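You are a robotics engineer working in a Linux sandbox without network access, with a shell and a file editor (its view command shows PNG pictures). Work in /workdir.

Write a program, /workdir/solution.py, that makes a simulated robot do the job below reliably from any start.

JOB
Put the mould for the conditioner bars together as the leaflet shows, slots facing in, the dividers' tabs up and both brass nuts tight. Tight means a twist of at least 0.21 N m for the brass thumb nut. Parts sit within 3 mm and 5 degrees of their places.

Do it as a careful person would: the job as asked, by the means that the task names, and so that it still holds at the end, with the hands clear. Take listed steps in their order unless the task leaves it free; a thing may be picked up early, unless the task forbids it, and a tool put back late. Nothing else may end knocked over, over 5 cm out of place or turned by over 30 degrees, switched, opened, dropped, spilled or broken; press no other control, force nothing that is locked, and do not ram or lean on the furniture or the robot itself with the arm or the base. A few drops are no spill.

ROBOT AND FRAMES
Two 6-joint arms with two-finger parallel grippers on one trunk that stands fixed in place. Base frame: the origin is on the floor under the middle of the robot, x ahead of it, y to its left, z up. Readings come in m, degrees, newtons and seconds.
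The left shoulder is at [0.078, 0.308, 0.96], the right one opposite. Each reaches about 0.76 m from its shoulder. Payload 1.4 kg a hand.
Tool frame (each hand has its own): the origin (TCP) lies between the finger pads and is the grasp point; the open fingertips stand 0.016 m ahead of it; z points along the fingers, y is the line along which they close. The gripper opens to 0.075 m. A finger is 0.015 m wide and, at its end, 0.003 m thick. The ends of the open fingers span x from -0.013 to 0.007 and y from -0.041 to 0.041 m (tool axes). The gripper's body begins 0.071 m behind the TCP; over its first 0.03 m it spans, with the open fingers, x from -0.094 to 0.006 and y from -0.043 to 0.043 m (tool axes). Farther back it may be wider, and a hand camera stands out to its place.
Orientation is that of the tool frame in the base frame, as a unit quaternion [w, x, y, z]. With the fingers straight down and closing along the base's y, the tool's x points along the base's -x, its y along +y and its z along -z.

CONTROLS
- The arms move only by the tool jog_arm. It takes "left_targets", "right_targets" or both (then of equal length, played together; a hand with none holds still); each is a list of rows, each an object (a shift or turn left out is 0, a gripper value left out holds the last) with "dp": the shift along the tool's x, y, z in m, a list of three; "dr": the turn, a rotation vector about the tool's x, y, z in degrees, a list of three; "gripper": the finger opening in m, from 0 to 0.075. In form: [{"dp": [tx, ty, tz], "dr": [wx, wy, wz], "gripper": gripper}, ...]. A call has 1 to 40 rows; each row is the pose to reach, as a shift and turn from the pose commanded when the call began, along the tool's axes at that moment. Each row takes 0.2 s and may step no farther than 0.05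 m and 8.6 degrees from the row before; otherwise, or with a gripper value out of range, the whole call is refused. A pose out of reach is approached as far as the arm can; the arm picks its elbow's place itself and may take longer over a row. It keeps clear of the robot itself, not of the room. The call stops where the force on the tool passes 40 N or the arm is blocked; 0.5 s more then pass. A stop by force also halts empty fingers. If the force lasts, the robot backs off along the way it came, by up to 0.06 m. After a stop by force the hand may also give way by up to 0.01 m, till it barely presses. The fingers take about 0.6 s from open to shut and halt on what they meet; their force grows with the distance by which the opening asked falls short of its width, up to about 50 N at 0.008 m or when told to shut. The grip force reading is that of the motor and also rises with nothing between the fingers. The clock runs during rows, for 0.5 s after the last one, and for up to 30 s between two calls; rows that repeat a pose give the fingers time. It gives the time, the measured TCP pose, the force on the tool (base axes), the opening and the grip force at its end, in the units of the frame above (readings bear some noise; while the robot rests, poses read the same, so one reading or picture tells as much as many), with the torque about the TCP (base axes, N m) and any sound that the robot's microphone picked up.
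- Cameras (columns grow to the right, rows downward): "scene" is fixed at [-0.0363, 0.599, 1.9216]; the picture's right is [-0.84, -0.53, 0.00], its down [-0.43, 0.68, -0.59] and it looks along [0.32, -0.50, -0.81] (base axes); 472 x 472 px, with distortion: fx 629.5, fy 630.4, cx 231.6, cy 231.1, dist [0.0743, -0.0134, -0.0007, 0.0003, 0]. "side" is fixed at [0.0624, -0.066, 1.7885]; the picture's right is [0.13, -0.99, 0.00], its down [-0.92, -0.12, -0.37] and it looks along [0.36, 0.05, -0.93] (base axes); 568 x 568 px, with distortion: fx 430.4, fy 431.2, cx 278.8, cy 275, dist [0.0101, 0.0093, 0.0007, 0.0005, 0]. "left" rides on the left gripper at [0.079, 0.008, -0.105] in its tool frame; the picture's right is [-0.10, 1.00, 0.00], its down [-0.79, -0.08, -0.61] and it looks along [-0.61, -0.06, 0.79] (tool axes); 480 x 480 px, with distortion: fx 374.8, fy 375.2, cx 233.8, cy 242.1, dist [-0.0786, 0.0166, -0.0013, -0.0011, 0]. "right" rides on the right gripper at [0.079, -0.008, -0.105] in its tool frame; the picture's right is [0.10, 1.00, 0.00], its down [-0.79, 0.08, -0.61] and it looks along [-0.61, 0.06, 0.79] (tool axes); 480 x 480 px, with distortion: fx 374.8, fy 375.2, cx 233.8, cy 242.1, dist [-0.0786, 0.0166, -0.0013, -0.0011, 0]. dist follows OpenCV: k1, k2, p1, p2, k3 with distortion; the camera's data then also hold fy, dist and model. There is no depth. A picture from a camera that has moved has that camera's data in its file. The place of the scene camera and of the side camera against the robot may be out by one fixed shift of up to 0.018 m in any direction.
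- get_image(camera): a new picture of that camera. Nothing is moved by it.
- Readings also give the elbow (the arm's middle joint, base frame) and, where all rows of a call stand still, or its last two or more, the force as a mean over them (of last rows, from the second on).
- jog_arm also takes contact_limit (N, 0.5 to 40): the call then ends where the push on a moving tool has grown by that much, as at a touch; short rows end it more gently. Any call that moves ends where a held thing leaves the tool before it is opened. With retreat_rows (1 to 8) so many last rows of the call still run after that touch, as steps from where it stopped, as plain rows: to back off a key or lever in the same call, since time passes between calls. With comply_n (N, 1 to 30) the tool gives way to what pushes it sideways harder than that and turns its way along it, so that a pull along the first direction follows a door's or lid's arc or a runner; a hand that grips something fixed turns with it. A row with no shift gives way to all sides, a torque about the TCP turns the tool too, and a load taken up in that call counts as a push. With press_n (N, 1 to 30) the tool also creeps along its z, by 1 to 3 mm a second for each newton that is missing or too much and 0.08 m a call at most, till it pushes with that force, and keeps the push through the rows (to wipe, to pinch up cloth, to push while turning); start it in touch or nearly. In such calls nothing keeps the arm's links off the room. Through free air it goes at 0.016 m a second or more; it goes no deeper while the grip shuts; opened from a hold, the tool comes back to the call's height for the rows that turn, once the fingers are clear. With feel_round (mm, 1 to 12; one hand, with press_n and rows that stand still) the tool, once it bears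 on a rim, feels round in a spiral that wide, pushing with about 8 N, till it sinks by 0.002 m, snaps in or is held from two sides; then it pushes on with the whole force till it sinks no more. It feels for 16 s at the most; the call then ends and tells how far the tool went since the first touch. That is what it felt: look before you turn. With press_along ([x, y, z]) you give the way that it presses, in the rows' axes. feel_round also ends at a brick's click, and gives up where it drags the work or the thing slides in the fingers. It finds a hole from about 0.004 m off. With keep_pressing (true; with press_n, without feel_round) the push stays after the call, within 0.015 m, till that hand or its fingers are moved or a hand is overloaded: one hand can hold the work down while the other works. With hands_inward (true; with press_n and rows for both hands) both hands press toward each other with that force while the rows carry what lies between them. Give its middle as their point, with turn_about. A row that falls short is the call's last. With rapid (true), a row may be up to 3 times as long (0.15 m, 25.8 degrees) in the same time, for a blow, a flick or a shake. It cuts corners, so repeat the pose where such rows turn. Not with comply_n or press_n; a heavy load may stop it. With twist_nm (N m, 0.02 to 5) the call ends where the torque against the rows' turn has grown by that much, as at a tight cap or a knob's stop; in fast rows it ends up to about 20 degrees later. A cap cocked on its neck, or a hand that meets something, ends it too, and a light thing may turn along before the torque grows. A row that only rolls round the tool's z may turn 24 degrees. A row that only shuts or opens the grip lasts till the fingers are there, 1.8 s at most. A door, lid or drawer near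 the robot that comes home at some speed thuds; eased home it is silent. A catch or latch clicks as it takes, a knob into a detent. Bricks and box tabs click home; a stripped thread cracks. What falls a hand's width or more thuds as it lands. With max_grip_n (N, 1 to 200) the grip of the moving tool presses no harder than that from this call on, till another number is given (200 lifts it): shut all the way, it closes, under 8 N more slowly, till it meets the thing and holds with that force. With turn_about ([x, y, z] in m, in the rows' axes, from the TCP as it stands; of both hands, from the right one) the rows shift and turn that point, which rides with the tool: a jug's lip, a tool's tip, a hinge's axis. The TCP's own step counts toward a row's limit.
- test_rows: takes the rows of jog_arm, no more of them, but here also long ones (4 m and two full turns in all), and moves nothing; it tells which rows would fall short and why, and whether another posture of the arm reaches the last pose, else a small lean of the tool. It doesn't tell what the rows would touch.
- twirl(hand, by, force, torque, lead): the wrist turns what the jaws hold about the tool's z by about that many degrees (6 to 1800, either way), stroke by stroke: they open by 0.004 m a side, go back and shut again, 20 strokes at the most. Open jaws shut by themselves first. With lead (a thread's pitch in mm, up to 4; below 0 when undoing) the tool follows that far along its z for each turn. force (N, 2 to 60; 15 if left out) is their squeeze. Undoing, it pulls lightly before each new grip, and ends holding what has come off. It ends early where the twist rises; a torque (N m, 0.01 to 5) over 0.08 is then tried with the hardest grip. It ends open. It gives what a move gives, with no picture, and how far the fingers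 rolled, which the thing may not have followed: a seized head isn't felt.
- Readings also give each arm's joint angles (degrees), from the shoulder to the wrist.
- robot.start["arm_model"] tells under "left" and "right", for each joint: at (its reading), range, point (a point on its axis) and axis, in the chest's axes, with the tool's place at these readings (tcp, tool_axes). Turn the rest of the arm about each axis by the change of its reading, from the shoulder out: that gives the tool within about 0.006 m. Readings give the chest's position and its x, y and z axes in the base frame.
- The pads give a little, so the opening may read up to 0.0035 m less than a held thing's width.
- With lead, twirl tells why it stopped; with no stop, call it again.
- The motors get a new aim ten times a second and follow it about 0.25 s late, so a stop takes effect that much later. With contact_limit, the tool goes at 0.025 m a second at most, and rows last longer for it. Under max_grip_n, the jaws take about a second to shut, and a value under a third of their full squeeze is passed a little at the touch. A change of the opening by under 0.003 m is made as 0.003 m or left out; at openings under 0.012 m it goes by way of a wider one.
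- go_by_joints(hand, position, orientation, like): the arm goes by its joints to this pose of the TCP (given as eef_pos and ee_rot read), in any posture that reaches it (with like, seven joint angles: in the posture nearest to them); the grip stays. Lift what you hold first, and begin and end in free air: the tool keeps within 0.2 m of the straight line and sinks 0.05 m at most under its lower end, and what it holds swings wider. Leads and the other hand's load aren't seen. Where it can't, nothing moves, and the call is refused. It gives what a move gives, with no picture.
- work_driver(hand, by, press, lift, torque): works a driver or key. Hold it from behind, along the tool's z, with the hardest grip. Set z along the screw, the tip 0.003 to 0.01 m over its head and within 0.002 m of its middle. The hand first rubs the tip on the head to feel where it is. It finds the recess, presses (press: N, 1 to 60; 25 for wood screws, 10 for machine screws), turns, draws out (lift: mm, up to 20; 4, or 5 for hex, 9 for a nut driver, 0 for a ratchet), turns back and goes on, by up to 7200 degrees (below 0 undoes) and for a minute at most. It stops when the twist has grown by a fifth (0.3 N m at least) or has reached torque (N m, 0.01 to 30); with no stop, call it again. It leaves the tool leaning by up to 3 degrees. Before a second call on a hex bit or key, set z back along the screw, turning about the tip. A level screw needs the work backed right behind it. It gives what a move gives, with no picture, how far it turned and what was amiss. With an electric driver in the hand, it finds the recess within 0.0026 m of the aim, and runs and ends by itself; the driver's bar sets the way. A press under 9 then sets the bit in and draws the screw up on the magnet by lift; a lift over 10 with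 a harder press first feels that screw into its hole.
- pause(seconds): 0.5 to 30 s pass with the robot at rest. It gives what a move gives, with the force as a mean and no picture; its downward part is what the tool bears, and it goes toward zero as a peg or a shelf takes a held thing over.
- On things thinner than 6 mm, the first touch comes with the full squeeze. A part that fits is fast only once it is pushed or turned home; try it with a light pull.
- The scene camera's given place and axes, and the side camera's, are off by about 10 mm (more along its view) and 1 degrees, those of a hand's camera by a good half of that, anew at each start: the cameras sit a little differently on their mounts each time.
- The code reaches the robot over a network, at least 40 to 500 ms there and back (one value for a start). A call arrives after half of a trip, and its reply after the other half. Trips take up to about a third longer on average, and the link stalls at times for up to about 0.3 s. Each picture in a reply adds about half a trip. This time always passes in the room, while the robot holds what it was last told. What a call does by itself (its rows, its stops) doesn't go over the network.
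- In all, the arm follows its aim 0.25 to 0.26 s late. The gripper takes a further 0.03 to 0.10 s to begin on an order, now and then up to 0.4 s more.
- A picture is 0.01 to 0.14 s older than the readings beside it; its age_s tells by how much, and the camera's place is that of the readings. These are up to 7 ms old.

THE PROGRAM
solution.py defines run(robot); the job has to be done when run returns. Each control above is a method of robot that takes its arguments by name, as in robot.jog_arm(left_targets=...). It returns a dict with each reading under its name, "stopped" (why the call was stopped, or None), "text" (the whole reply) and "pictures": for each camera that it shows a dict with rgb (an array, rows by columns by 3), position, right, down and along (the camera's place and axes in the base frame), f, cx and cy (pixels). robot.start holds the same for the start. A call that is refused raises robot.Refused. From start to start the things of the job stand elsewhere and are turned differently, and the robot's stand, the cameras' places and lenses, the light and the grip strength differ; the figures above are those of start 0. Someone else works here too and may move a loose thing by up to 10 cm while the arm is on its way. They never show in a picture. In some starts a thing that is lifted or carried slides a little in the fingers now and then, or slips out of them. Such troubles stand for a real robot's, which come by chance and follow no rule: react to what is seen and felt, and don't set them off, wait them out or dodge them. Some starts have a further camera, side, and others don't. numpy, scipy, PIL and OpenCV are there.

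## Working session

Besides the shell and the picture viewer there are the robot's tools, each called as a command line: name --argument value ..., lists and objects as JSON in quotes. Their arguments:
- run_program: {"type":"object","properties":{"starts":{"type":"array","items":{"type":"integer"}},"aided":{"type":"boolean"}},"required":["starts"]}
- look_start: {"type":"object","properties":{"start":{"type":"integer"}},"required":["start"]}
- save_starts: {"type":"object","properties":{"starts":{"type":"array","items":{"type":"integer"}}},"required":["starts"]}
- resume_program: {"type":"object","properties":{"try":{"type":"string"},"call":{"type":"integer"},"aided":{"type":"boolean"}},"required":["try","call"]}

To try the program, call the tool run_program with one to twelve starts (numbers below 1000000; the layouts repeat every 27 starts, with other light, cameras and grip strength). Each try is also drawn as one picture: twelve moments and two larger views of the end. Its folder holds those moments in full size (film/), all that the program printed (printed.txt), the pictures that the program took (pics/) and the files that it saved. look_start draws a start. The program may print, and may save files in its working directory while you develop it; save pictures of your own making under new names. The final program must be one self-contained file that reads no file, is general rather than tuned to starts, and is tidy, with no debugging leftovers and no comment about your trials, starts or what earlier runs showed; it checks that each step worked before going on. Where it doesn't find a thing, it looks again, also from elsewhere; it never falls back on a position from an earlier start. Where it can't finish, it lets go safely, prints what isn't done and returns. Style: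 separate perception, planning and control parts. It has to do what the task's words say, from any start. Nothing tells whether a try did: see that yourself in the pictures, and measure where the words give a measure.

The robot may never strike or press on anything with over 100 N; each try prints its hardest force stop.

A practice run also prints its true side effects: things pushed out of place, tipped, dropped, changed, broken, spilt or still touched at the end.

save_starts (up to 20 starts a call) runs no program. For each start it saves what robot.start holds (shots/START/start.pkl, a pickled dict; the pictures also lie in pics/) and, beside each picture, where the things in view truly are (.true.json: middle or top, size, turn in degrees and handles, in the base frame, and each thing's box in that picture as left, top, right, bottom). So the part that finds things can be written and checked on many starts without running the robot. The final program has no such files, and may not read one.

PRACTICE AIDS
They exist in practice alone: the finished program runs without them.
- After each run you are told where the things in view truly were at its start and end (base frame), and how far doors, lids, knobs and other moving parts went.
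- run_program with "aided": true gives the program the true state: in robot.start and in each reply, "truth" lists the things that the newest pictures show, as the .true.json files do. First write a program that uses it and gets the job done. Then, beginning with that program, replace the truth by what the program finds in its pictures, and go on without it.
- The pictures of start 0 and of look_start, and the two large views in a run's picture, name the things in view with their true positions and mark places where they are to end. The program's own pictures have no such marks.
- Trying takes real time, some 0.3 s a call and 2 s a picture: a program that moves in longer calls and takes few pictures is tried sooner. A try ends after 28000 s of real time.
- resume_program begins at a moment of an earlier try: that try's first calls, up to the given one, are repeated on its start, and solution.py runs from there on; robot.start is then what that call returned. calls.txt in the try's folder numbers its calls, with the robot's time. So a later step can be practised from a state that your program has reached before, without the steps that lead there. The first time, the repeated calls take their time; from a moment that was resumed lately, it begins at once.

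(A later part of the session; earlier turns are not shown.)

```bash
cd /workdir && cat src/j_skills.py
```

```text
# ======================================================================================
# Control: what the hands do with the parts
# ======================================================================================

GRIP_FORCE, HARDEST = 25, 200
HOVER = 7 * MM
TIGHT = 0.30        # N m, with a margin over the 0.21 asked for

# What a part may miss as it enters: shifts (mm) and turns (degrees) along its own axes.
FITS = {SIDE: ((1.2, 0.9, 50), (2, 0.8, 0.4)), WALL: ((1.0, 0.7, 50), (2, 2, 1)),
        DIVIDER: ((1.0, 0.7, 50), (2, 2, 1)), BAR: ((0.6, 0.6, 50), (2, 2, 1.5)),
        NUT: ((0.6, 0.6, 50), (1.5, 1.5, 90))}


def tolerance(frame, shift, turn):
    """Weights for a twist in the room, from what may be missed along a frame's axes."""
    return np.diag(np.diag(spread(shift, turn)) ** -0.5) @ both(frame).T


def in_fingers(frame, grasp):
    """A part's pose in the tool frame once the fingers have centred it and turned it square."""
    contact = carry(frame, grasp.contact[None])[0]
    closing = frame[:3, :3] @ grasp.tool[:3, 1]
    axis = np.cross(closing, Y)
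    swing = rot(unit(axis) * np.arctan2(length(axis), closing[1]))
    return pose(contact * (1, 0, 1), swing) @ shifted(frame, -contact)


class Handling:
    """Taking parts, putting them down, handing them over and dragging the base."""

    def __init__(self, cell):
        self.cell, self.estimate = cell, cell.estimate

    def approach(self, arm, hold, distance=APPROACH):
        self.cell.travel(arm, arm.kinematics.solve(backed_off(hold.tool, distance)), grip=hold.opening)

    def grip(self, arm, body, hold, doubt, force=GRIP_FORCE):
        """Brings a hand that has approached a part to it by sight, and shuts it.

        Gives the part's pose in the tool frame.
        """
        planned = self.estimate.where(body)

        def aim():
            frame = self.estimate.where(body) @ inverse(planned) @ hold.frame
            return replace(hold, frame=squared_up(body.shape, frame, hold.frame[:3, 1]))

        play = (hold.opening - snug(hold.grasp, hold.lean)) / 2 / MM
        for distance in (APPROACH, 0.018)[:1 if play > 6 else 2]:
            if distance < APPROACH:
                arm.glide(backed_off(aim().tool, distance))
            if not self.cell.sight(arm.picture(), body, doubt):
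                raise Lost(body)
            if not close_to(hold.tool, aim().tool, 10, 12):
                raise Trouble(f"the {body.shape.name} has moved")
            arm.settle_at(backed_off(aim().tool, distance),
                          tolerance(hold.tool, (3, min(2, play / 4), 8), (3, 4, 3)), tries=3)
        try:
            return self.close_in(arm, body, aim(), force)
        except Trouble:
            arm.back_off(grip=hold.opening)
            raise

    def close_in(self, arm, body, hold, force):
        """Puts the fingers round a part and shuts them; round a flat one they rest on its support."""
        fingertips = carry(hold.tool, hand_points(arm.state.eye, hold.opening, coarse=True))
        flat = (body.parent is None and fingertips[:, 2].min()
                < carry(self.estimate.where(body), body.shape.corners)[:, 2].min() + 3 * MM)
        if flat:
            arm.glide(shifted(hold.tool, -2 * MM * Z), 0.008, free=False, force=-2 * Z, ease=False)
        else:
            arm.glide(hold.tool, free=False)
            arm.settle_at(hold.tool, tolerance(hold.tool, (2, 1.5, 2), (3, 4, 2)), tries=3)
        frame = inverse(arm.tool) @ hold.frame
        if hold.lean:
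            arm.set_grip(snug(hold.grasp, hold.lean) + 2 * MM)
            arm.grip = 0.0
            arm.glide(tipping(hold.frame, hold.grasp, hold.lean), 0.005, free=False, max_grip_n=6)
        arm.set_grip(0.0, max_grip_n=force)
        if not max(hold.grasp.width - 4 * MM, 1.2 * MM) < arm.state.opening < hold.grasp.width + 0.8 * MM:
            raise Lost(body, "wasn't gripped squarely")
        return in_fingers(frame, hold.grasp)

    def take_over(self, arm, body, hold, frame):
        """Notes that a hand now carries a part."""
        slip = 6 if hold.lean else 1.5
        self.estimate.assume(body, arm.hand, frame,
                             about_fingers(frame, spread((slip, 0.7, slip), (1.5, 2, 1.5))))
        arm.load, arm.grasp = body, hold.grasp

    def check_hand(self, arm, picture=None):
        """Finds how a part lies in the fingers."""
        if not self.cell.sight_load(picture or arm.picture(), arm.load):
            raise Trouble(f"the {arm.load.shape.name} can't be made out in the fingers")

    def pick(self, body, hold):
        """Takes a part and lifts it clear of what it stood in."""
        arm = self.cell.use(hold.hand)
        height = 0.01 + ENTRY[body.shape] if body.parent is self.cell.base else 0
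        self.approach(arm, hold)
        frame = self.grip(arm, body, hold, NUDGE)
        if body.in_holder:
            self.estimate.add_body(HOLDER, self.estimate.where(body), spread(1, 1))
            body.in_holder = False
        self.take_over(arm, body, hold, frame)
        arm.lift(max(height, 0.03))
        self.check_hand(arm)

    def bring(self, arm, hold, height):
        """Carries a part to a height over its place, and checks that it hasn't slid on the way."""
        planned = arm.load.frame
        self.cell.travel(self.cell.use(arm.hand), arm.kinematics.solve(shifted(hold.tool, height * Z)))
        picture = arm.picture()
        self.check_hand(arm, picture)
        if not close_to(planned, squared_up(arm.load.shape, arm.load.frame, planned[:3, 1]), 5, 7):
            raise Trouble(f"the {arm.load.shape.name} has slid in the fingers")
        return picture

    def release(self, arm, opening, parent=None):
        body, arm.load = arm.load, None
        arm.relax()
        self.estimate.reparent(body, parent)
        arm.back_off(grip=opening)

    def put_down(self, arm, hold, by_sight=True):
        """Sets a part down on the table or a board."""
        body = arm.load
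        if by_sight:
            self.bring(arm, hold, 0.02)
        else:
            self.cell.travel(self.cell.use(arm.hand), arm.kinematics.solve(shifted(hold.tool, 0.03 * Z)))
        frame = squared_up(body.shape, hold.frame, (arm.tool @ body.frame)[:3, 1])
        tool = frame @ inverse(body.frame)
        arm.settle_at(shifted(tool, 0.012 * Z), tolerance(pose(), (4, 4, 6), (2, 2, 5)), tries=2)
        arm.glide(shifted(tool, -2 * MM * Z), 0.006, free=False, force=-1.5 * Z)
        self.release(arm, hold.opening)
        self.estimate.assume(body, None, shifted(frame, (self.estimate.where(body) - frame)[:3, 3] * (1, 1, 0)),
                             spread((2, 2, 0.7), (1, 1, 3)))
        if not self.cell.sight(arm.picture(), body, NUDGE):
            raise Lost(body, "didn't stay where it was put")

    def hand_over(self, giver, give, take):
        """Passes a part to the other hand in the air."""
        body, taker = giver.load, self.cell.arms[take.hand]
        self.bring(giver, give, 0)
        giver.settle_at(give.frame @ inverse(body.frame), tolerance(pose(), 5, 2))
        take = replace(take, frame=self.estimate.where(body))
        self.approach(taker, take, STANDOFF)
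        try:
            taker.glide(backed_off(take.tool), 0.02)
            frame = self.grip(taker, body, take, SLIDE / 4)
        except Trouble as trouble:
            taker.back_off(STANDOFF - APPROACH)
            raise Trouble(str(trouble)) from trouble
        giver.load = None
        self.take_over(taker, body, take, frame)
        giver.back_off(STANDOFF, grip=give.opening)
        self.cell.park(giver)
        self.check_hand(taker)

    def push(self, body, hold, tools):
        """Pushes a part along the table with the fingertips, till the way ends or it sticks."""
        arm, planned = self.cell.use(hold.hand), self.estimate.where(body)
        self.approach(arm, hold)
        if not self.cell.sight(arm.picture(), body, NUDGE):
            raise Lost(body)
        if not close_to(planned, squared_up(body.shape, self.estimate.where(body), planned[:3, 1]), 10, 12):
            raise Trouble(f"the {body.shape.name} has moved")
        tools = shifted(tools, (self.estimate.where(body) - planned)[:3, 3])
        ahead = hold.frame[:3, 0]
        arm.glide(tools[0], free=False)
        arm.settle_at(tools[0], tolerance(hold.frame, (3, 3, 1.2), 3), tries=3)
        for step in range(1, len(tools), 3):
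            way = tools[step:step + 3]
            arm.follow(arm.kinematics.solve(way), 0.006, free=False, force=1.5 * ahead, ease=False)
            if (way[-1] - arm.tool)[:3, 3] @ ahead > 12 * MM:
                break
        self.estimate.assume(body, None, shifted(planned, (arm.tool - tools[0])[:3, 3]), NUDGE)
        arm.glide(shifted(arm.tool, 4 * MM * Z - 8 * MM * ahead), free=False)
        arm.back_off()
        self.cell.lose(body)

    def drag(self, hold, stud, shift):
        """Drags the base by a stud, pulling harder till the hand has come far enough."""
        base, arm = self.cell.base, self.cell.use(hold.hand)
        self.approach(arm, hold)
        self.grip(arm, base, hold, CREEP, HARDEST)
        start, place = arm.tool, place_of(self.estimate.where(base))
        shift = np.r_[shift, 0]
        force = 5 * unit(shift)
        self.cell.lose(base)
        for _ in range(4):
            arm.glide(shifted(start, shift), 0.01, free=False, force=force, ease=False)
            moved = (arm.tool - start)[:3, 3] * (1, 1, 0)
            if (shift - moved) @ unit(shift) < 8 * MM:
                break
            force = force + unit(shift) + 120 * (shift - moved)
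            force *= min(1, 20 / length(force))
        arm.relax()
        arm.back_off(grip=hold.opening)
        for _ in range(10):
            place = pulled(place, stud, moved[:2] / 10)
        lever = lever_matrix(np.r_[-stud_offsets(place, stud), 0])
        self.estimate.assume(base, None, on_table(place),
                             lever @ spread((5, 5, 0.3), (0.05, 0.05, 8)) @ lever.T)


class Insertion:
    """Lowers a held part into a seat, which is given in the base's frame."""

    def __init__(self, handling, arm, hold):
        self.handling, self.cell, self.estimate = handling, handling.cell, handling.estimate
        self.arm, self.body, self.hold = arm, arm.load, hold
        self.seat = inverse(self.estimate.where(self.cell.base)) @ hold.frame
        self.entry = ENTRY[self.body.shape]
        along = hold.frame[:3, 0]
        inward = along * np.sign(along @ (arm.kinematics.origin - hold.frame[:3, 3]))
        self.aside = 1.5 * MM * inward * (self.body.shape is SIDE)

    def place(self, height):
        """The part's pose in the room at a height over its seat."""
        seat = true_seat(self.body.shape, self.seat, self.cell.seated(SIDE))
        return shifted(self.estimate.where(self.cell.base) @ seat, height * Z)

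    def tool_at(self, height):
        return self.place(height) @ inverse(self.body.frame)

    def miss(self):
        """The twist from the seat to the part."""
        return twist_between(self.place(0), self.estimate.where(self.body))

    def on_arc(self, joints, height):
        """These joint angles with the shoulder turned till the part is at a height over its seat.

        That one joint moves it down without the jerks of the others.
        """
        joints = joints.copy()
        for _ in range(3):
            tool, axes, points = self.arm.kinematics.chain(joints)
            foot = (tool @ self.body.frame)[:3, 3]
            rate = np.cross(axes[SHOULDER], foot - points[SHOULDER])[2]
            joints[SHOULDER] += (self.place(height)[2, 3] - foot[2]) / rate
        return joints

    def landing(self):
        """The joints with which the part would enter from here, and by what it would miss."""
        joints = self.on_arc(self.arm.joints, self.entry)
        part = self.arm.kinematics.tool(joints) @ self.body.frame
        return joints, twist_between(part, shifted(self.place(self.entry), self.aside)), part[:3, 3]

    def look(self, picture):
        if not self.cell.sight_mould(picture):
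            raise Lost(self.cell.base)

    def line_up(self):
        """Hovers so that the part will drop into what guides it."""
        arm = self.arm
        joints = arm.kinematics.solve(shifted(self.tool_at(self.entry), self.aside))
        if arm.kinematics.room(joints) < -1 * DEG:
            raise Trouble("a place is out of reach")
        arm.follow(self.on_arc(joints, self.entry + HOVER)[None])
        for _ in range(2):
            picture = arm.picture()
            self.look(picture)
            self.cell.sight_load(picture, self.body)
            arm.settle(self.landing, tolerance(self.place(0), *FITS[self.body.shape]))

    def press(self, height, force, aside=0 * Z):
        """Pushes the part toward a height over its seat; gives how far above that it stays."""
        self.arm.glide(shifted(self.tool_at(height - 2 * MM), aside), free=False, force=force)
        return self.miss()[2] - height

    def sink(self, height, slack, pushes, wiggle):
        """Goes down to a height, with harder pushes, and sideways ones, while it stays above it."""
        sideways = [(0, 3, -2), (0, -3, -2), (3, 0, -2), (-3, 0, -2), (0, 0, -pushes[-1])]
        for force in [(0, 0, -push) for push in pushes] + sideways * wiggle:
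            if self.press(height, self.place(0)[:3, :3] @ force) < slack:
                break
        return self.miss()[2] < height + max(slack, 3 * MM)

    def slide_in(self):
        """Lowers a side with its near end on the base's rail, and slides it till that end drops."""
        outward = -unit(self.aside)
        if self.press(0, -1.5 * Z, self.aside) > 1.2 * MM:
            for push in (2.5, 4.5, 6.5, -4.5, -6.5, 6.5):
                if self.press(0, push * outward - 1.5 * Z, np.sign(push) * MM * outward) < 2.5 * MM:
                    break
        return self.sink(0, 1.2 * MM, [3.5, 6], False)

    def descend(self, floor, wiggle):
        """Tells whether the part goes down to a height over its seat."""
        inside = max(self.entry - 7 * MM, floor - 3 * MM)
        self.arm.follow(self.on_arc(self.arm.joints, inside)[None], pace=0.005, free=False)
        if self.body.shape is SIDE:
            return self.slide_in()
        if self.miss()[2] > inside + 4 * MM and not self.sink(inside, 4 * MM, [1.5], wiggle):
            return False
        return self.sink(floor, 1.2 * MM, [1.5, 3.5, 6], wiggle)

    def push_home(self, floor=0.0, check=lambda: True):
        """Lines the part up and lowers it; while that fails it draws it out and tries again."""
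        for attempt in range(3):
            self.look(self.handling.bring(self.arm, self.hold, self.entry + 0.022))
            self.line_up()
            if self.descend(floor, wiggle=attempt > 0) and check():
                return
            self.arm.glide(shifted(self.arm.tool, (self.entry + 0.02 - self.miss()[2]) * Z), free=False)
        raise Trouble(f"the {self.body.shape.name} won't go into its place")

    def let_go(self, floor=0.0):
        """Opens the hand and looks whether the part sits in its seat; if not, it counts as loose."""
        cell, estimate, body = self.cell, self.estimate, self.body

        def in_place():
            frame = squared_up(body.shape, body.frame, seat[:3, 1])
            return length(carry(frame - seat, body.shape.corners)).max() < 4.5 * MM

        self.handling.release(self.arm, self.hold.opening, cell.base)
        seat = inverse(estimate.where(cell.base)) @ self.place(floor)
        estimate.assume(body, cell.base, seat, spread((0.8, 0.8, 2.5), (1, 1, 0.7)))
        for picture in itertools.chain([self.arm.picture()], cell.look_round(cell.centre(body), 2)):
            cell.sight_mould(picture)
            if cell.sight(picture, body, spread((0.5, 0.5, 1.5), 0.7)) and in_place():
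                break
        else:
            if in_place():
                raise Lost(body, "isn't to be seen in its place")
            raise Trouble(f"the {body.shape.name} doesn't sit in its place")
        body.seat = self.seat
        if body.shape is SIDE:
            seat = pose(np.r_[body.frame[:2, 3], seat[2, 3]], turns(2, heading(body.frame)))
        estimate.assume(body, cell.base, seat, spread((0.7, 0.4, 0.1), (0.7, 0.05, 0.2)))

    def seat_part(self):
        self.push_home()
        self.let_go()

    def start_nut(self):
        """Sets a nut on its stud and turns it till it holds against a light pull."""
        arm, nut = self.arm, self.body

        def takes_thread():
            axis = self.estimate.where(nut)
            tools = axis @ pose(rotation=turns(2, -STROKE_STEP * np.arange(count))) @ inverse(nut.frame)
            arm.follow(arm.kinematics.solve(tools), 0.025, free=False, force=-2.5 * Z)
            before = arm.tool
            arm.glide(shifted(before, 6 * MM * Z), free=False, force=1.5 * Z, ease=False)
            return arm.tool[2, 3] - before[2, 3] < 4 * MM

        tools = stroke(arm.kinematics, self.place(THREAD_START), inverse(nut.frame), 0.025)[2:-1]
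        count = len(tools)
        if count < 5:
            raise Trouble("the nut can't be turned from here")
        self.hold = replace(self.hold, frame=shifted(tools[0] @ nut.frame, -THREAD_START * Z))
        self.seat = inverse(self.estimate.where(self.cell.base)) @ self.hold.frame
        self.push_home(THREAD_START, takes_thread)
        self.let_go(THREAD_START)


class Screwing:
    """Runs a nut down its stud, stroke by stroke, till the wrist meets the torque."""

    OPENING = 0.046

    def __init__(self, cell, nut):
        self.cell, self.estimate, self.nut = cell, cell.estimate, nut
        hand, self.tool = max(itertools.product(HANDS, ON_NUT),
                              key=lambda way: min(len(self.sweep(*way)) * STROKE_STEP, 210 * DEG))
        self.arm = cell.use(hand)

    @property
    def height(self):
        return self.nut.frame[2, 3] - self.nut.seat[2, 3]

    def sweep(self, hand, tool):
        axis = shifted(self.estimate.where(self.cell.base) @ self.nut.seat, max(self.height, 0) * Z)
        return stroke(self.cell.arms[hand].kinematics, axis, tool)

    def stroke(self):
        tools = self.sweep(self.arm.hand, self.tool)
        if len(tools) < 5:
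            raise Trouble("a stud is out of reach")
        return tools

    def look(self):
        """Checks where the mould is, and how far down the nut has come."""
        picture = self.arm.picture()
        mould = self.cell.sight_mould(picture)
        nut = self.cell.sight(picture, self.nut, spread((0.1, 0.1, 1), 0.1))
        if not (mould or nut):
            raise Lost(self.cell.base)
        return nut

    def swing_back(self):
        """Opens the fingers and takes them to the start of a stroke; gives that stroke."""
        arm, tools = self.arm, self.stroke()
        path = arm.kinematics.solve(tools)
        arm.follow(path[abs(path - arm.joints)[:, ROLL].argmin()::-1], 0.04, wait=1, grip=self.OPENING)
        if arm.settle_at(tools[0], tolerance(tools[0], (2, 2, 2.5), (3, 3, 20)), tries=5) > 2:
            raise Trouble("the fingers don't get round the nut")
        return path

    def turn(self, path):
        """Shuts the fingers and makes a stroke, in shorter steps as the nut nears and meets its bar.

        Gives the highest twist; the stroke ends once that is enough, or the fingers slip.
        """
        arm, done, twists = self.arm, 1, []
        while done < len(path) and max(twists, default=0) < TIGHT and len(self.resisted(twists)) < 8:
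            count = 2 if self.resisted(twists) else 10 if self.height < 3 * MM else len(path)
            step = path[done:done + count]
            arm.follow(step, 0.04, free=False, wait=1, force=-1.5 * Z, ease=False,
                       grip=None if twists else 0.0, max_grip_n=HARDEST)
            if arm.state.opening < 0.024:
                raise Lost(self.nut)
            done += count
            sunk = len(step) * STROKE_STEP / (2 * np.pi) * THREAD_PITCH
            self.nut.frame = shifted(self.nut.frame, -min(sunk, self.height) * Z)
            twists.append(arm.twist())
        return max(twists)

    @staticmethod
    def resisted(twists):
        return [twist for twist in twists if twist > 0.4 * TIGHT]

    def tighten(self):
        """Turns the nut till it has met the torque in two grips, and is seen down on its bar."""
        arm, nut = self.arm, self.nut
        above = arm.kinematics.solve(shifted(self.stroke(), 0.025 * Z))
        entry = arm.kinematics.room(above).clip(max=5 * DEG).argmax()
        self.cell.travel(arm, above[entry], grip=self.OPENING)
        if not self.look():
            raise Lost(nut)
        arm.glide(self.stroke()[:entry + 1][-1], free=False)
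        twists, most = [], 2 * 2 * np.pi * THREAD_START / THREAD_PITCH / (len(self.stroke()) * STROKE_STEP)
        while len(twists) < 2 or min(twists[-2:]) < 0.8 * TIGHT:
            if len(twists) > most or len(self.resisted(twists)) > 6:
                arm.back_off(grip=self.OPENING)
                raise Trouble("the nut doesn't come tight")
            path = self.swing_back()
            if len(twists) % 4 == 3:
                self.look()
            twists.append(self.turn(path))
        arm.relax()
        arm.back_off(grip=self.OPENING)
        self.estimate.loosen(nut, spread((0, 0, 3), 0))
        if not self.look() or self.height > 2.5 * MM:
            raise Trouble("the nut isn't seen down on its bar")
        nut.tight = True
```

```bash
cd /workdir && cat src/h_arm.py src/i_cell.py
```

```text
# ======================================================================================
# Control: one soft arm
# ======================================================================================

FRICTION = np.array([0.42, 1.3, 0.85, 0.85, 0.85, 0.85]) * DEG
SAG = np.array([0.08, 0.1, 0.35, 0, 0, 0]) * DEG
# How far each joint may miss a small step; the shoulder and the elbow stick and slip.
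COARSENESS = np.array([0.08, 0.4, 0.5, 0.12, 0.12, 0.12]) * DEG
STIFFNESS = np.array([80.0, 80, 80, 10, 10, 10])    # N m per radian
WEIGHTS = {SIDE: 1.4, WALL: 0.3, DIVIDER: 0.1, BAR: 0.6, NUT: 0.45}    # N
SHOULDER, ROLL = 1, 5


class Trouble(Exception):
    """A step can't go on as planned."""


class Lost(Trouble):
    """A part isn't where it was thought to be."""

    def __init__(self, body, how="isn't where it was"):
        super().__init__(f"the {body.shape.name} {how}")
        self.body = body


class Arm:
    """Moves an arm along joint paths. Each joint is led by the angle that its friction holds
    back, which is learnt from where the moves end.

    Joint angles given to its methods are true ones, as the estimate has them.
    """

    def __init__(self, robot, hand, estimate):
        self.robot, self.hand, self.estimate = robot, hand, estimate
        self.state = estimate.arms[hand]
        self.kinematics, self.nominal = self.state.kinematics, self.state.nominal
        self.lead = np.stack([-SAG, FRICTION], 1)
        self.lead_doubt = np.array([np.diag([f, 0.3 * f]) ** 2 for f in FRICTION])
        self.grip = WIDE_OPEN
        self.load, self.grasp = None, None      # the part that it carries, and how it took it
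        self.read(robot.start)
        self.command, self.anchored = self.reading.copy(), False

    # ---- readings

    def read(self, reply):
        """Takes in a reply; the tool's place is read more finely than the joints."""
        joints = np.delete(reply[f"{self.hand}_joint angles"], 2) * DEG
        tool, axes, points = self.nominal.chain(joints)
        lever = np.cross(axes, tool[:3, 3] - points)
        miss = np.array(reply[f"{self.hand}_eef_pos"]) - tool[:3, 3]
        self.reading = joints + lever @ np.linalg.solve(lever.T @ lever + 0.01 * np.eye(3), miss)
        self.estimate.note_joints(self.hand, self.reading)
        self.state.opening = reply[f"{self.hand}_grip_width"]
        self.reply = reply

    @property
    def joints(self):
        state = self.state
        return state.joints + self.estimate.joint_errors(self.hand, state.joints, state.lag, state.noise)

    @property
    def tool(self):
        return self.estimate.tool(self.hand)

    def picture(self):
        shot = self.robot.get_image(camera=self.hand)["pictures"][self.hand]
        return self.estimate.add_picture(self.hand, shot)

    # ---- commands

    def rows(self, commands):
        """jog_arm's rows that lead from the standing command through joint commands."""
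        relative = inverse(self.nominal.tool(self.command)) @ self.nominal.tool(commands)
        return [{"dp": frame[:3, 3].tolist(), "dr": (rotvec(frame) / DEG).tolist(),
                 "gripper": float(self.grip)} for frame in relative]

    def call(self, control, **arguments):
        try:
            self.read(getattr(self.robot, control)(**arguments))
        except self.robot.Refused as refusal:
            raise Trouble(f"a move was refused: {refusal}") from refusal

    def send(self, commands, **options):
        """Plays joint commands, one to a row; steps too long for a row are divided."""
        steps, last = [], self.command
        for command in np.clip(commands, JOINT_LOW - 8 * DEG * (np.arange(6) == 2), JOINT_HIGH):
            twist = twist_between(*self.nominal.tool(np.array([last, command])))
            count = int(max(length(twist[:3]) / 0.045, length(twist[3:]) / (8.4 * DEG))) + 1
            steps += list(np.linspace(last, command, count + 1)[1:])
            last = command
        for start in range(0, len(steps), 40):
            part = np.array(steps[start:start + 40])
            self.call("jog_arm", **{f"{self.hand}_targets": self.rows(part)}, **options)
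            self.command = part[-1]
            stopped = self.reply["stopped"] or "out of reach" in self.reply["text"]
            if stopped:
                self.lose_command()
                self.call("pause", seconds=1.0)
            if self.load and self.state.opening < 0.4 * self.grasp.width:
                raise Lost(self.load, "slipped out of the fingers")
            if stopped:
                raise Trouble(f"the {self.hand} arm was stopped")

    def lose_command(self):
        """After a stop, the standing command is only known to lie near the readings."""
        self.command, self.anchored = self.reading.copy(), False

    def anchor(self):
        """Makes the standing command known exactly; the hand must be in free air."""
        if self.anchored:
            return
        command = np.clip(self.reading + self.offset(self.reading), JOINT_LOW, JOINT_HIGH)
        tool = self.nominal.tool(command)
        self.call("go_by_joints", hand=self.hand, position=tool[:3, 3].tolist(),
                  orientation=np.roll(Rotation.from_matrix(tool[:3, :3]).as_quat(), 1).tolist(),
                  like=np.insert(command / DEG, 2, 0).tolist())
        self.command, self.anchored = command, True

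    def offset(self, readings, force=0 * Z):
        """What a command must add to hold the arm and its load, and to push with a force."""
        tool, axes, points = self.nominal.chain(readings)
        torques = np.cross(axes, tool[..., None, :3, 3] - points) @ force
        if self.load:
            centre = carry(tool @ self.load.frame, self.load.shape.centre[None])
            torques += np.cross(axes, centre - points)[..., 2] * WEIGHTS[self.load.shape]
        return self.lead[:, 0] + torques / STIFFNESS

    def as_read(self, path):
        """The readings at which the arm truly has these joint angles."""
        state = self.state
        steps = np.diff(np.vstack([self.joints, path]), axis=0)
        out, lag = [], state.lag
        for joints, step in zip(path, steps):
            lag = np.clip(lag - step / PLAY, -1, 1)
            reading = joints - self.estimate.values[state.offsets]
            out.append(joints - self.estimate.joint_errors(self.hand, reading, lag, state.noise))
        return np.array(out)

    def paced(self, goals, pace):
        """Readings along a path, at most pace metres apart, and closer at a long path's ends."""
        goals = np.vstack([self.state.joints, goals])
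        tools = self.nominal.tool(goals)
        turn = length(rotvec(tools[1:, :3, :3] @ np.swapaxes(tools[:-1, :3, :3], 1, 2)))
        steps = np.maximum(length(np.diff(tools[:, :3, 3], axis=0)), 0.3 * turn)
        travelled = np.r_[0, np.cumsum(steps + 1e-9)]
        count = int(travelled[-1] / pace) + 1
        marks = np.arange(count + 1.0)
        if count > 3:
            marks = np.sort(np.r_[marks, 0.4, count - 0.4])
        return np.array([np.interp(marks / count * travelled[-1], travelled, column)
                         for column in goals.T]).T

    def follow(self, path, pace=0.035, free=True, wait=2, extra=0.0, force=0 * Z, ease=True,
               grip=None, **options):
        """Moves along a joint path, pushing with a force, and then eases the joints' drive.

        A move that may end in a touch isn't free, and teaches nothing about friction.
        extra adds to the lead of the joints that move. With grip, the fingers move first.
        """
        goals = self.paced(self.as_read(path), pace)
        drives = [np.zeros(6)]
        for step in np.diff(goals, axis=0):
            drives.append(np.clip(drives[-1] + step / (0.04 * DEG), -1, 1))
        commands = list(goals + self.offset(goals, force) + (self.lead[:, 1] + extra) * drives)[1:]
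        for waypoint in goals[2:-2]:
            self.estimate.note_joints(self.hand, waypoint)
        self.grip = self.grip if grip is None else grip
        self.send(np.array([self.command] * (grip is not None) + commands + commands[-1:] * wait
                           + [goals[-1] + self.offset(goals[-1])] * ease), **options)
        if free and self.anchored:
            self.learn(commands[-1], drives[-1], (self.reading - goals[0]) * drives[-1] > 0.15 * DEG)

    def relax(self):
        """Takes the strain out of the joints, where they are."""
        self.follow(self.joints[None], free=False, wait=0, ease=False)

    def learn(self, command, drive, moved):
        """Updates each moved joint's lead from how far it stayed behind its command."""
        misses = command - self.reading - self.offset(self.reading) - drive * self.lead[:, 1]
        for j in np.flatnonzero(moved & (abs(drive) == 1)):
            row = np.array([1, drive[j]])
            doubt = self.lead_doubt[j] + np.diag([0.04, 0.02]) ** 2 * DEG ** 2
            gain = doubt @ row / (row @ doubt @ row + (0.25 * FRICTION[j]) ** 2)
            self.lead[j] += gain * np.clip(misses[j], -2 * FRICTION[j], 2 * FRICTION[j])
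            self.lead_doubt[j] = doubt - np.outer(gain, row @ doubt)

    def glide(self, tool, pace=0.012, **options):
        """Moves the tool along a straight line."""
        path = self.kinematics.solve(straight(self.tool, tool))
        if (self.kinematics.room(path) < min(self.kinematics.room(self.joints), 0) - 3 * DEG).any():
            raise Trouble("a place is out of reach")
        self.follow(path, pace, **options)

    def lift(self, height, **options):
        """Raises the tool by a height, or as far as it will go."""
        paths = [raised(self.kinematics, self.tool, share * height) for share in (1, 0.7, 0.4, 0)]
        self.follow(next(path for path in paths if path is not None), 0.018, free=False, **options)

    def back_off(self, distance=APPROACH, **options):
        """Draws the tool back along its own axis, or else upward."""
        tool = backed_off(self.tool, distance)
        if self.kinematics.room(self.kinematics.solve(tool)) > -2 * DEG:
            self.glide(tool, free=False, **options)
        else:
            self.lift(distance, **options)

    def twist(self):
        """The torque, beyond the wrist's friction, with which the hand turns clockwise."""
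        strain = STIFFNESS[ROLL] * self.kinematics.sign * (self.command - self.reading)[ROLL]
        felt = self.reply[f"{self.hand}_moment"][2]
        return (strain + felt) / 2 - 0.8 * STIFFNESS[ROLL] * self.lead[ROLL, 1]

    def correction(self, joints, miss, point, weights):
        """The change of the fewest and finest joints that takes back a weighted miss.

        miss is the twist about a point that is wanted at these joint angles.
        """
        _, axes, points = self.kinematics.chain(joints)
        design = weights @ np.vstack([np.cross(axes, point - points).T, axes.T])
        best, best_cost = np.zeros(6), length(weights @ miss) ** 2
        for moving in list(itertools.product((False, True), repeat=6))[1:]:
            columns = design * moving
            change = np.linalg.solve(columns.T @ columns + np.eye(6) / (4 * DEG) ** 2,
                                     columns.T @ weights @ miss)
            cost = (length(weights @ miss - design @ change) ** 2 + ((columns * COARSENESS) ** 2).sum()
                    + (change ** 2).sum() / (4 * DEG) ** 2)
            if cost < best_cost:
                best, best_cost = change, cost
        return best

    def settle(self, aim, weights, tries=6):
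        """Nudges the joints until a weighted miss is under 1; gives its last size.

        aim gives the joint angles, the twist wanted there and the point that it is about.
        """
        extra = np.zeros(6)
        for attempt in range(tries + 1):
            joints, miss, point = aim()
            change = self.correction(joints, miss, point, weights)
            if length(weights @ miss) < 1 or attempt == tries or not change.any():
                return length(weights @ miss)
            before = self.reading
            self.follow((self.joints + change)[None], wait=1, extra=extra)
            short = abs(change) - (self.reading - before) * np.sign(change)
            extra = np.where(short > 0.5 * abs(change), extra + np.minimum(short, 0.4 * FRICTION), 0)

    def settle_at(self, tool, weights, tries=4):
        return self.settle(lambda: (self.joints, twist_between(self.tool, tool), self.tool[:3, 3]),
                           weights, tries)

    def set_grip(self, opening, **options):
        """Moves only the fingers."""
        self.grip = opening
        self.send(self.command[None], **options)
# ======================================================================================
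# Control: moving about the table and looking at it
# ======================================================================================

# How far things may have moved unseen: on the table, in the fingers, the base, and parts on it.
NUDGE = spread((1.5, 1.5, 0.3), (0.3, 0.3, 1))
SLIDE = spread((3, 0.3, 3), (0.6, 3.5, 0.6))
CREEP = spread((0.8, 0.8, 0.02), (0.01, 0.01, 0.3))
RATTLE = spread((0.3, 0.15, 0.02), (0.3, 0.02, 0.05))


def about_fingers(frame, covariance):
    """A held part's covariance, from that of a twist about the grasp point."""
    lever = lever_matrix(frame[:3, 3])
    return lever @ covariance @ lever.T


class Cell:
    """The robot at its table: what it knows, and how it moves and looks about."""

    def __init__(self, robot):
        self.estimate = Estimate()
        self.arms = {hand: Arm(robot, hand, self.estimate) for hand in HANDS}
        self.finder = Finder(self.estimate)
        self.base = None
        self.backdrop = np.full(MAP.shape[1], 0.6)
        self.table = np.zeros(MAP.shape, bool)
        self.last_seen = {}     # for each shape that has gone missing, where that was

    # ---- what is where

    def bodies(self, shape):
        return [body for body in self.estimate.bodies if body.shape is shape]

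    def seated(self, shape):
        return [body for body in self.bodies(shape) if body.seat is not None]

    def loose(self, shape):
        return [body for body in self.bodies(shape) if body.seat is None]

    def missing(self, shape):
        return len(SEATS[shape]) - len(self.bodies(shape))

    def free_seats(self, shape):
        return np.array([seat for seat in SEATS[shape] if all(
            length(body.seat[:3, 3] - seat[:3, 3]) > 1 * MM for body in self.seated(shape))])

    def placed(self, without=None, hand=None):
        """The shapes with their poses: those on the table but one, and a hand with its load."""
        return [(shape, self.estimate.where(body)) for body in self.estimate.bodies
                for shape in [body.shape] * (body is not without) + [HOLDER] * body.in_holder
                if body.parent not in HANDS or body.parent == hand
                ] + (self.estimate.hand_shapes(hand) if hand else [])

    def obstacles(self, without=None, hand=None):
        return Obstacles(self.finder.boards, self.backdrop, self.placed(without, hand))

    def centre(self, body):
        return carry(self.estimate.where(body), body.shape.centre[None])[0]

    def lose(self, body):
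        """Notes that a part has to be looked for."""
        self.last_seen[body.shape] = self.centre(body)
        for arm in self.arms.values():
            if arm.load is body:
                arm.load = None
        if body is not self.base and body in self.estimate.bodies:
            self.estimate.forget(body)

    # ---- moving

    def outline(self, arm, grip=None):
        """Points all over a hand and what it holds, in the tool frame."""
        points = hand_points(arm.state.eye, max(grip or 0, arm.state.opening), coarse=True)
        if arm.load is None:
            return points
        return np.vstack([points, carry(arm.load.frame, thin_out(arm.load.shape.points, 8 * MM))])

    def travel(self, arm, joints, grip=None):
        """Takes a hand to a posture, clear of everything."""
        if not arm.anchored:
            self.come_clear(arm)
        path = plan_way(arm.kinematics, self.obstacles(hand=other(arm.hand)), self.outline(arm, grip),
                        arm.joints, joints)
        if path is None:
            raise Trouble("there is no clear way")
        arm.follow(path, grip=grip)

    def come_clear(self, arm):
        """Brings a hand into free air, from wherever a trouble has left it."""
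        if arm.load is None and arm.grip == 0:
            arm.set_grip(min(arm.state.opening + 0.012, WIDE_OPEN))
        obstacles, points = self.obstacles(), self.outline(arm)
        heights = np.arange(0, 0.1, 0.02)
        gaps = obstacles.clearance(shifted(arm.tool, np.outer(heights, Z)), points)
        if gaps[0] < 20 * MM:
            arm.lift(heights[gaps.clip(max=20 * MM).argmax()])
        arm.anchor()

    def park(self, arm):
        goal = polar_posture(arm.kinematics, *PARKING)
        if abs(arm.joints - goal).max() > 20 * DEG:
            self.travel(arm, goal)

    def use(self, hand):
        """Gives an arm, with the other one out of its way."""
        self.park(self.arms[other(hand)])
        return self.arms[hand]

    # ---- looking

    def sight(self, picture, body, doubt=None):
        """Fits a part that may have moved by a covariance, or failing that by more, to a picture.

        Tells whether the picture shows it.
        """
        saved = self.estimate.snapshot()
        for scale, least in ((1, 0), (25, 0.6))[:1 if doubt is None else 2]:
            if doubt is not None:
                self.estimate.loosen(body, scale * doubt)
            fit = self.estimate.fit(picture, body, attempts=3 if scale == 1 else 6)
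            if convincing(fit) and fit.edges > least:
                self.estimate.accept(picture, body, fit)
                return True
            self.estimate.restore(saved)
        return False

    def sight_load(self, picture, body):
        """Fits a held part to a picture. It counts as having slid only where that fits better."""
        saved, options = self.estimate.snapshot(), []
        for scale, toll in ((0.02, 0), (1, 0.03), (12, 0.07)):
            doubt = about_fingers(body.frame, scale * SLIDE)
            self.estimate.loosen(body, doubt)
            fit = self.estimate.fit(picture, body, attempts=3, restarts=8 * (body.shape in (WALL, DIVIDER)))
            self.estimate.restore(saved)
            if convincing(fit) and (scale <= 1 or fit.edges > 0.55):
                options.append((merit(fit) - toll, doubt, fit))
                if scale == 1 and fit.edges > 0.75:
                    break
        if options:
            _, doubt, fit = max(options, key=lambda option: option[0])
            self.estimate.loosen(body, doubt)
            self.estimate.accept(picture, body, fit)
        return bool(options)

    def sight_mould(self, picture):
        """Fits the base and the larger parts on it to a picture; tells whether any of them shows."""
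        seen = self.sight(picture, self.base, CREEP)
        self.estimate.loosen(self.base, CREEP * (not seen))
        for part in self.seated(SIDE) + self.seated(BAR):
            self.estimate.loosen(part, RATTLE)
            seen |= self.sight(picture, part)
        return seen

    def look_round(self, point, count):
        """Yields pictures of a point from directions far apart, taken with an empty hand."""
        hand = min(HANDS, key=lambda hand: length(point - self.arms[hand].kinematics.origin)
                   + (self.arms[hand].load is not None))
        arm = self.use(hand)
        joints, tools, sights = view_postures(arm.kinematics, arm.state.eye, point, (0.22, 0.29, 0.38))
        points = self.outline(arm, WIDE_OPEN)
        fine = ((self.obstacles().clearance(tools, points) >= 24 * MM)
                & (carry(tools, points)[..., 2].min(1) > PARTS_TOP + 15 * MM) & (tools[:, 2, 2] < -0.5))
        costs = np.where(fine, 12 * length((tools @ arm.state.eye)[:, :3, 3] - point), np.inf)
        costs += RANDOM.uniform(0, 0.3, len(costs))
        for _ in range(count * fine.any()):
            best = (costs + 0.6 * length(joints - arm.joints)).argmin()
            self.travel(arm, joints[best], grip=None if arm.load else WIDE_OPEN)
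            yield arm.picture()
            costs += 5 * np.exp(-(length(sights - sights[best]) / 0.4) ** 2)

    def sweep(self, jitter=0.0):
        """Pictures of the whole table, taken with each empty hand from high postures."""
        pictures = []
        for hand in HANDS:
            arm = self.use(hand)
            if arm.load is None:
                self.come_clear(arm)
                self.park(arm)
                for index, posture in enumerate(SURVEY):
                    posture = posture + jitter * RANDOM.uniform(-1, 0, 5) * (12, 0.03, 0, 0, 20)
                    arm.follow(swept(arm.joints, polar_posture(arm.kinematics, *posture)),
                               grip=None if index else WIDE_OPEN)
                    pictures.append(arm.picture())
                    if index in (0, 1, 4, 8):
                        self.check_fingers(pictures[-1])
        return pictures

    def check_fingers(self, picture):
        """Finds a camera's true mount from how it shows the open fingers."""
        fit = self.estimate.fit_fingers(picture)
        if fit and fit.edges > 0.7:
            self.estimate.accept(picture, None, fit)

    def survey(self):
        """Finds the base, the boards and the parts; looks again for those that are missing."""
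        for _ in range(2):
            pictures = self.sweep(jitter=self.estimate.taken > 0)
            if self.base is None:
                self.base = self.finder.find_base(pictures)
                if self.base is None:
                    raise Trouble("the base wasn't found")
                self.finder.map_boards(pictures)
            self.take_stock(pictures)
            if not any(map(self.missing, SEATS)):
                break

    def take_stock(self, pictures):
        """Enters the missing parts that pictures show."""
        for shape in SEATS:
            self.finder.find(shape, pictures, self.missing(shape))
        self.backdrop = np.maximum(self.backdrop, backdrop_line(self.finder.boards, self.placed()))
        if not self.table.any():
            self.table = table_top(self.finder.boards, self.backdrop, self.estimate.where(self.base))

    def search(self, shape):
        """Looks for a missing part where it was last seen or, without such a place, everywhere."""
        if shape in self.last_seen:
            self.take_stock(list(self.look_round(np.r_[self.last_seen.pop(shape)[:2], BOARD_Z], 4)))
        if self.missing(shape):
            self.take_stock(self.sweep(jitter=1))

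    def find_base(self):
        """Finds the base again if it has moved."""
        if BASE not in self.last_seen:
            return
        pictures = list(self.look_round(self.centre(self.base), 3))
        if not (len(self.finder.refine(self.base, pictures)) > 1
                or self.finder.find_again(self.base, pictures)
                or self.finder.find_again(self.base, self.sweep(jitter=1))):
            raise Trouble("the base wasn't found")
        del self.last_seen[BASE]
```

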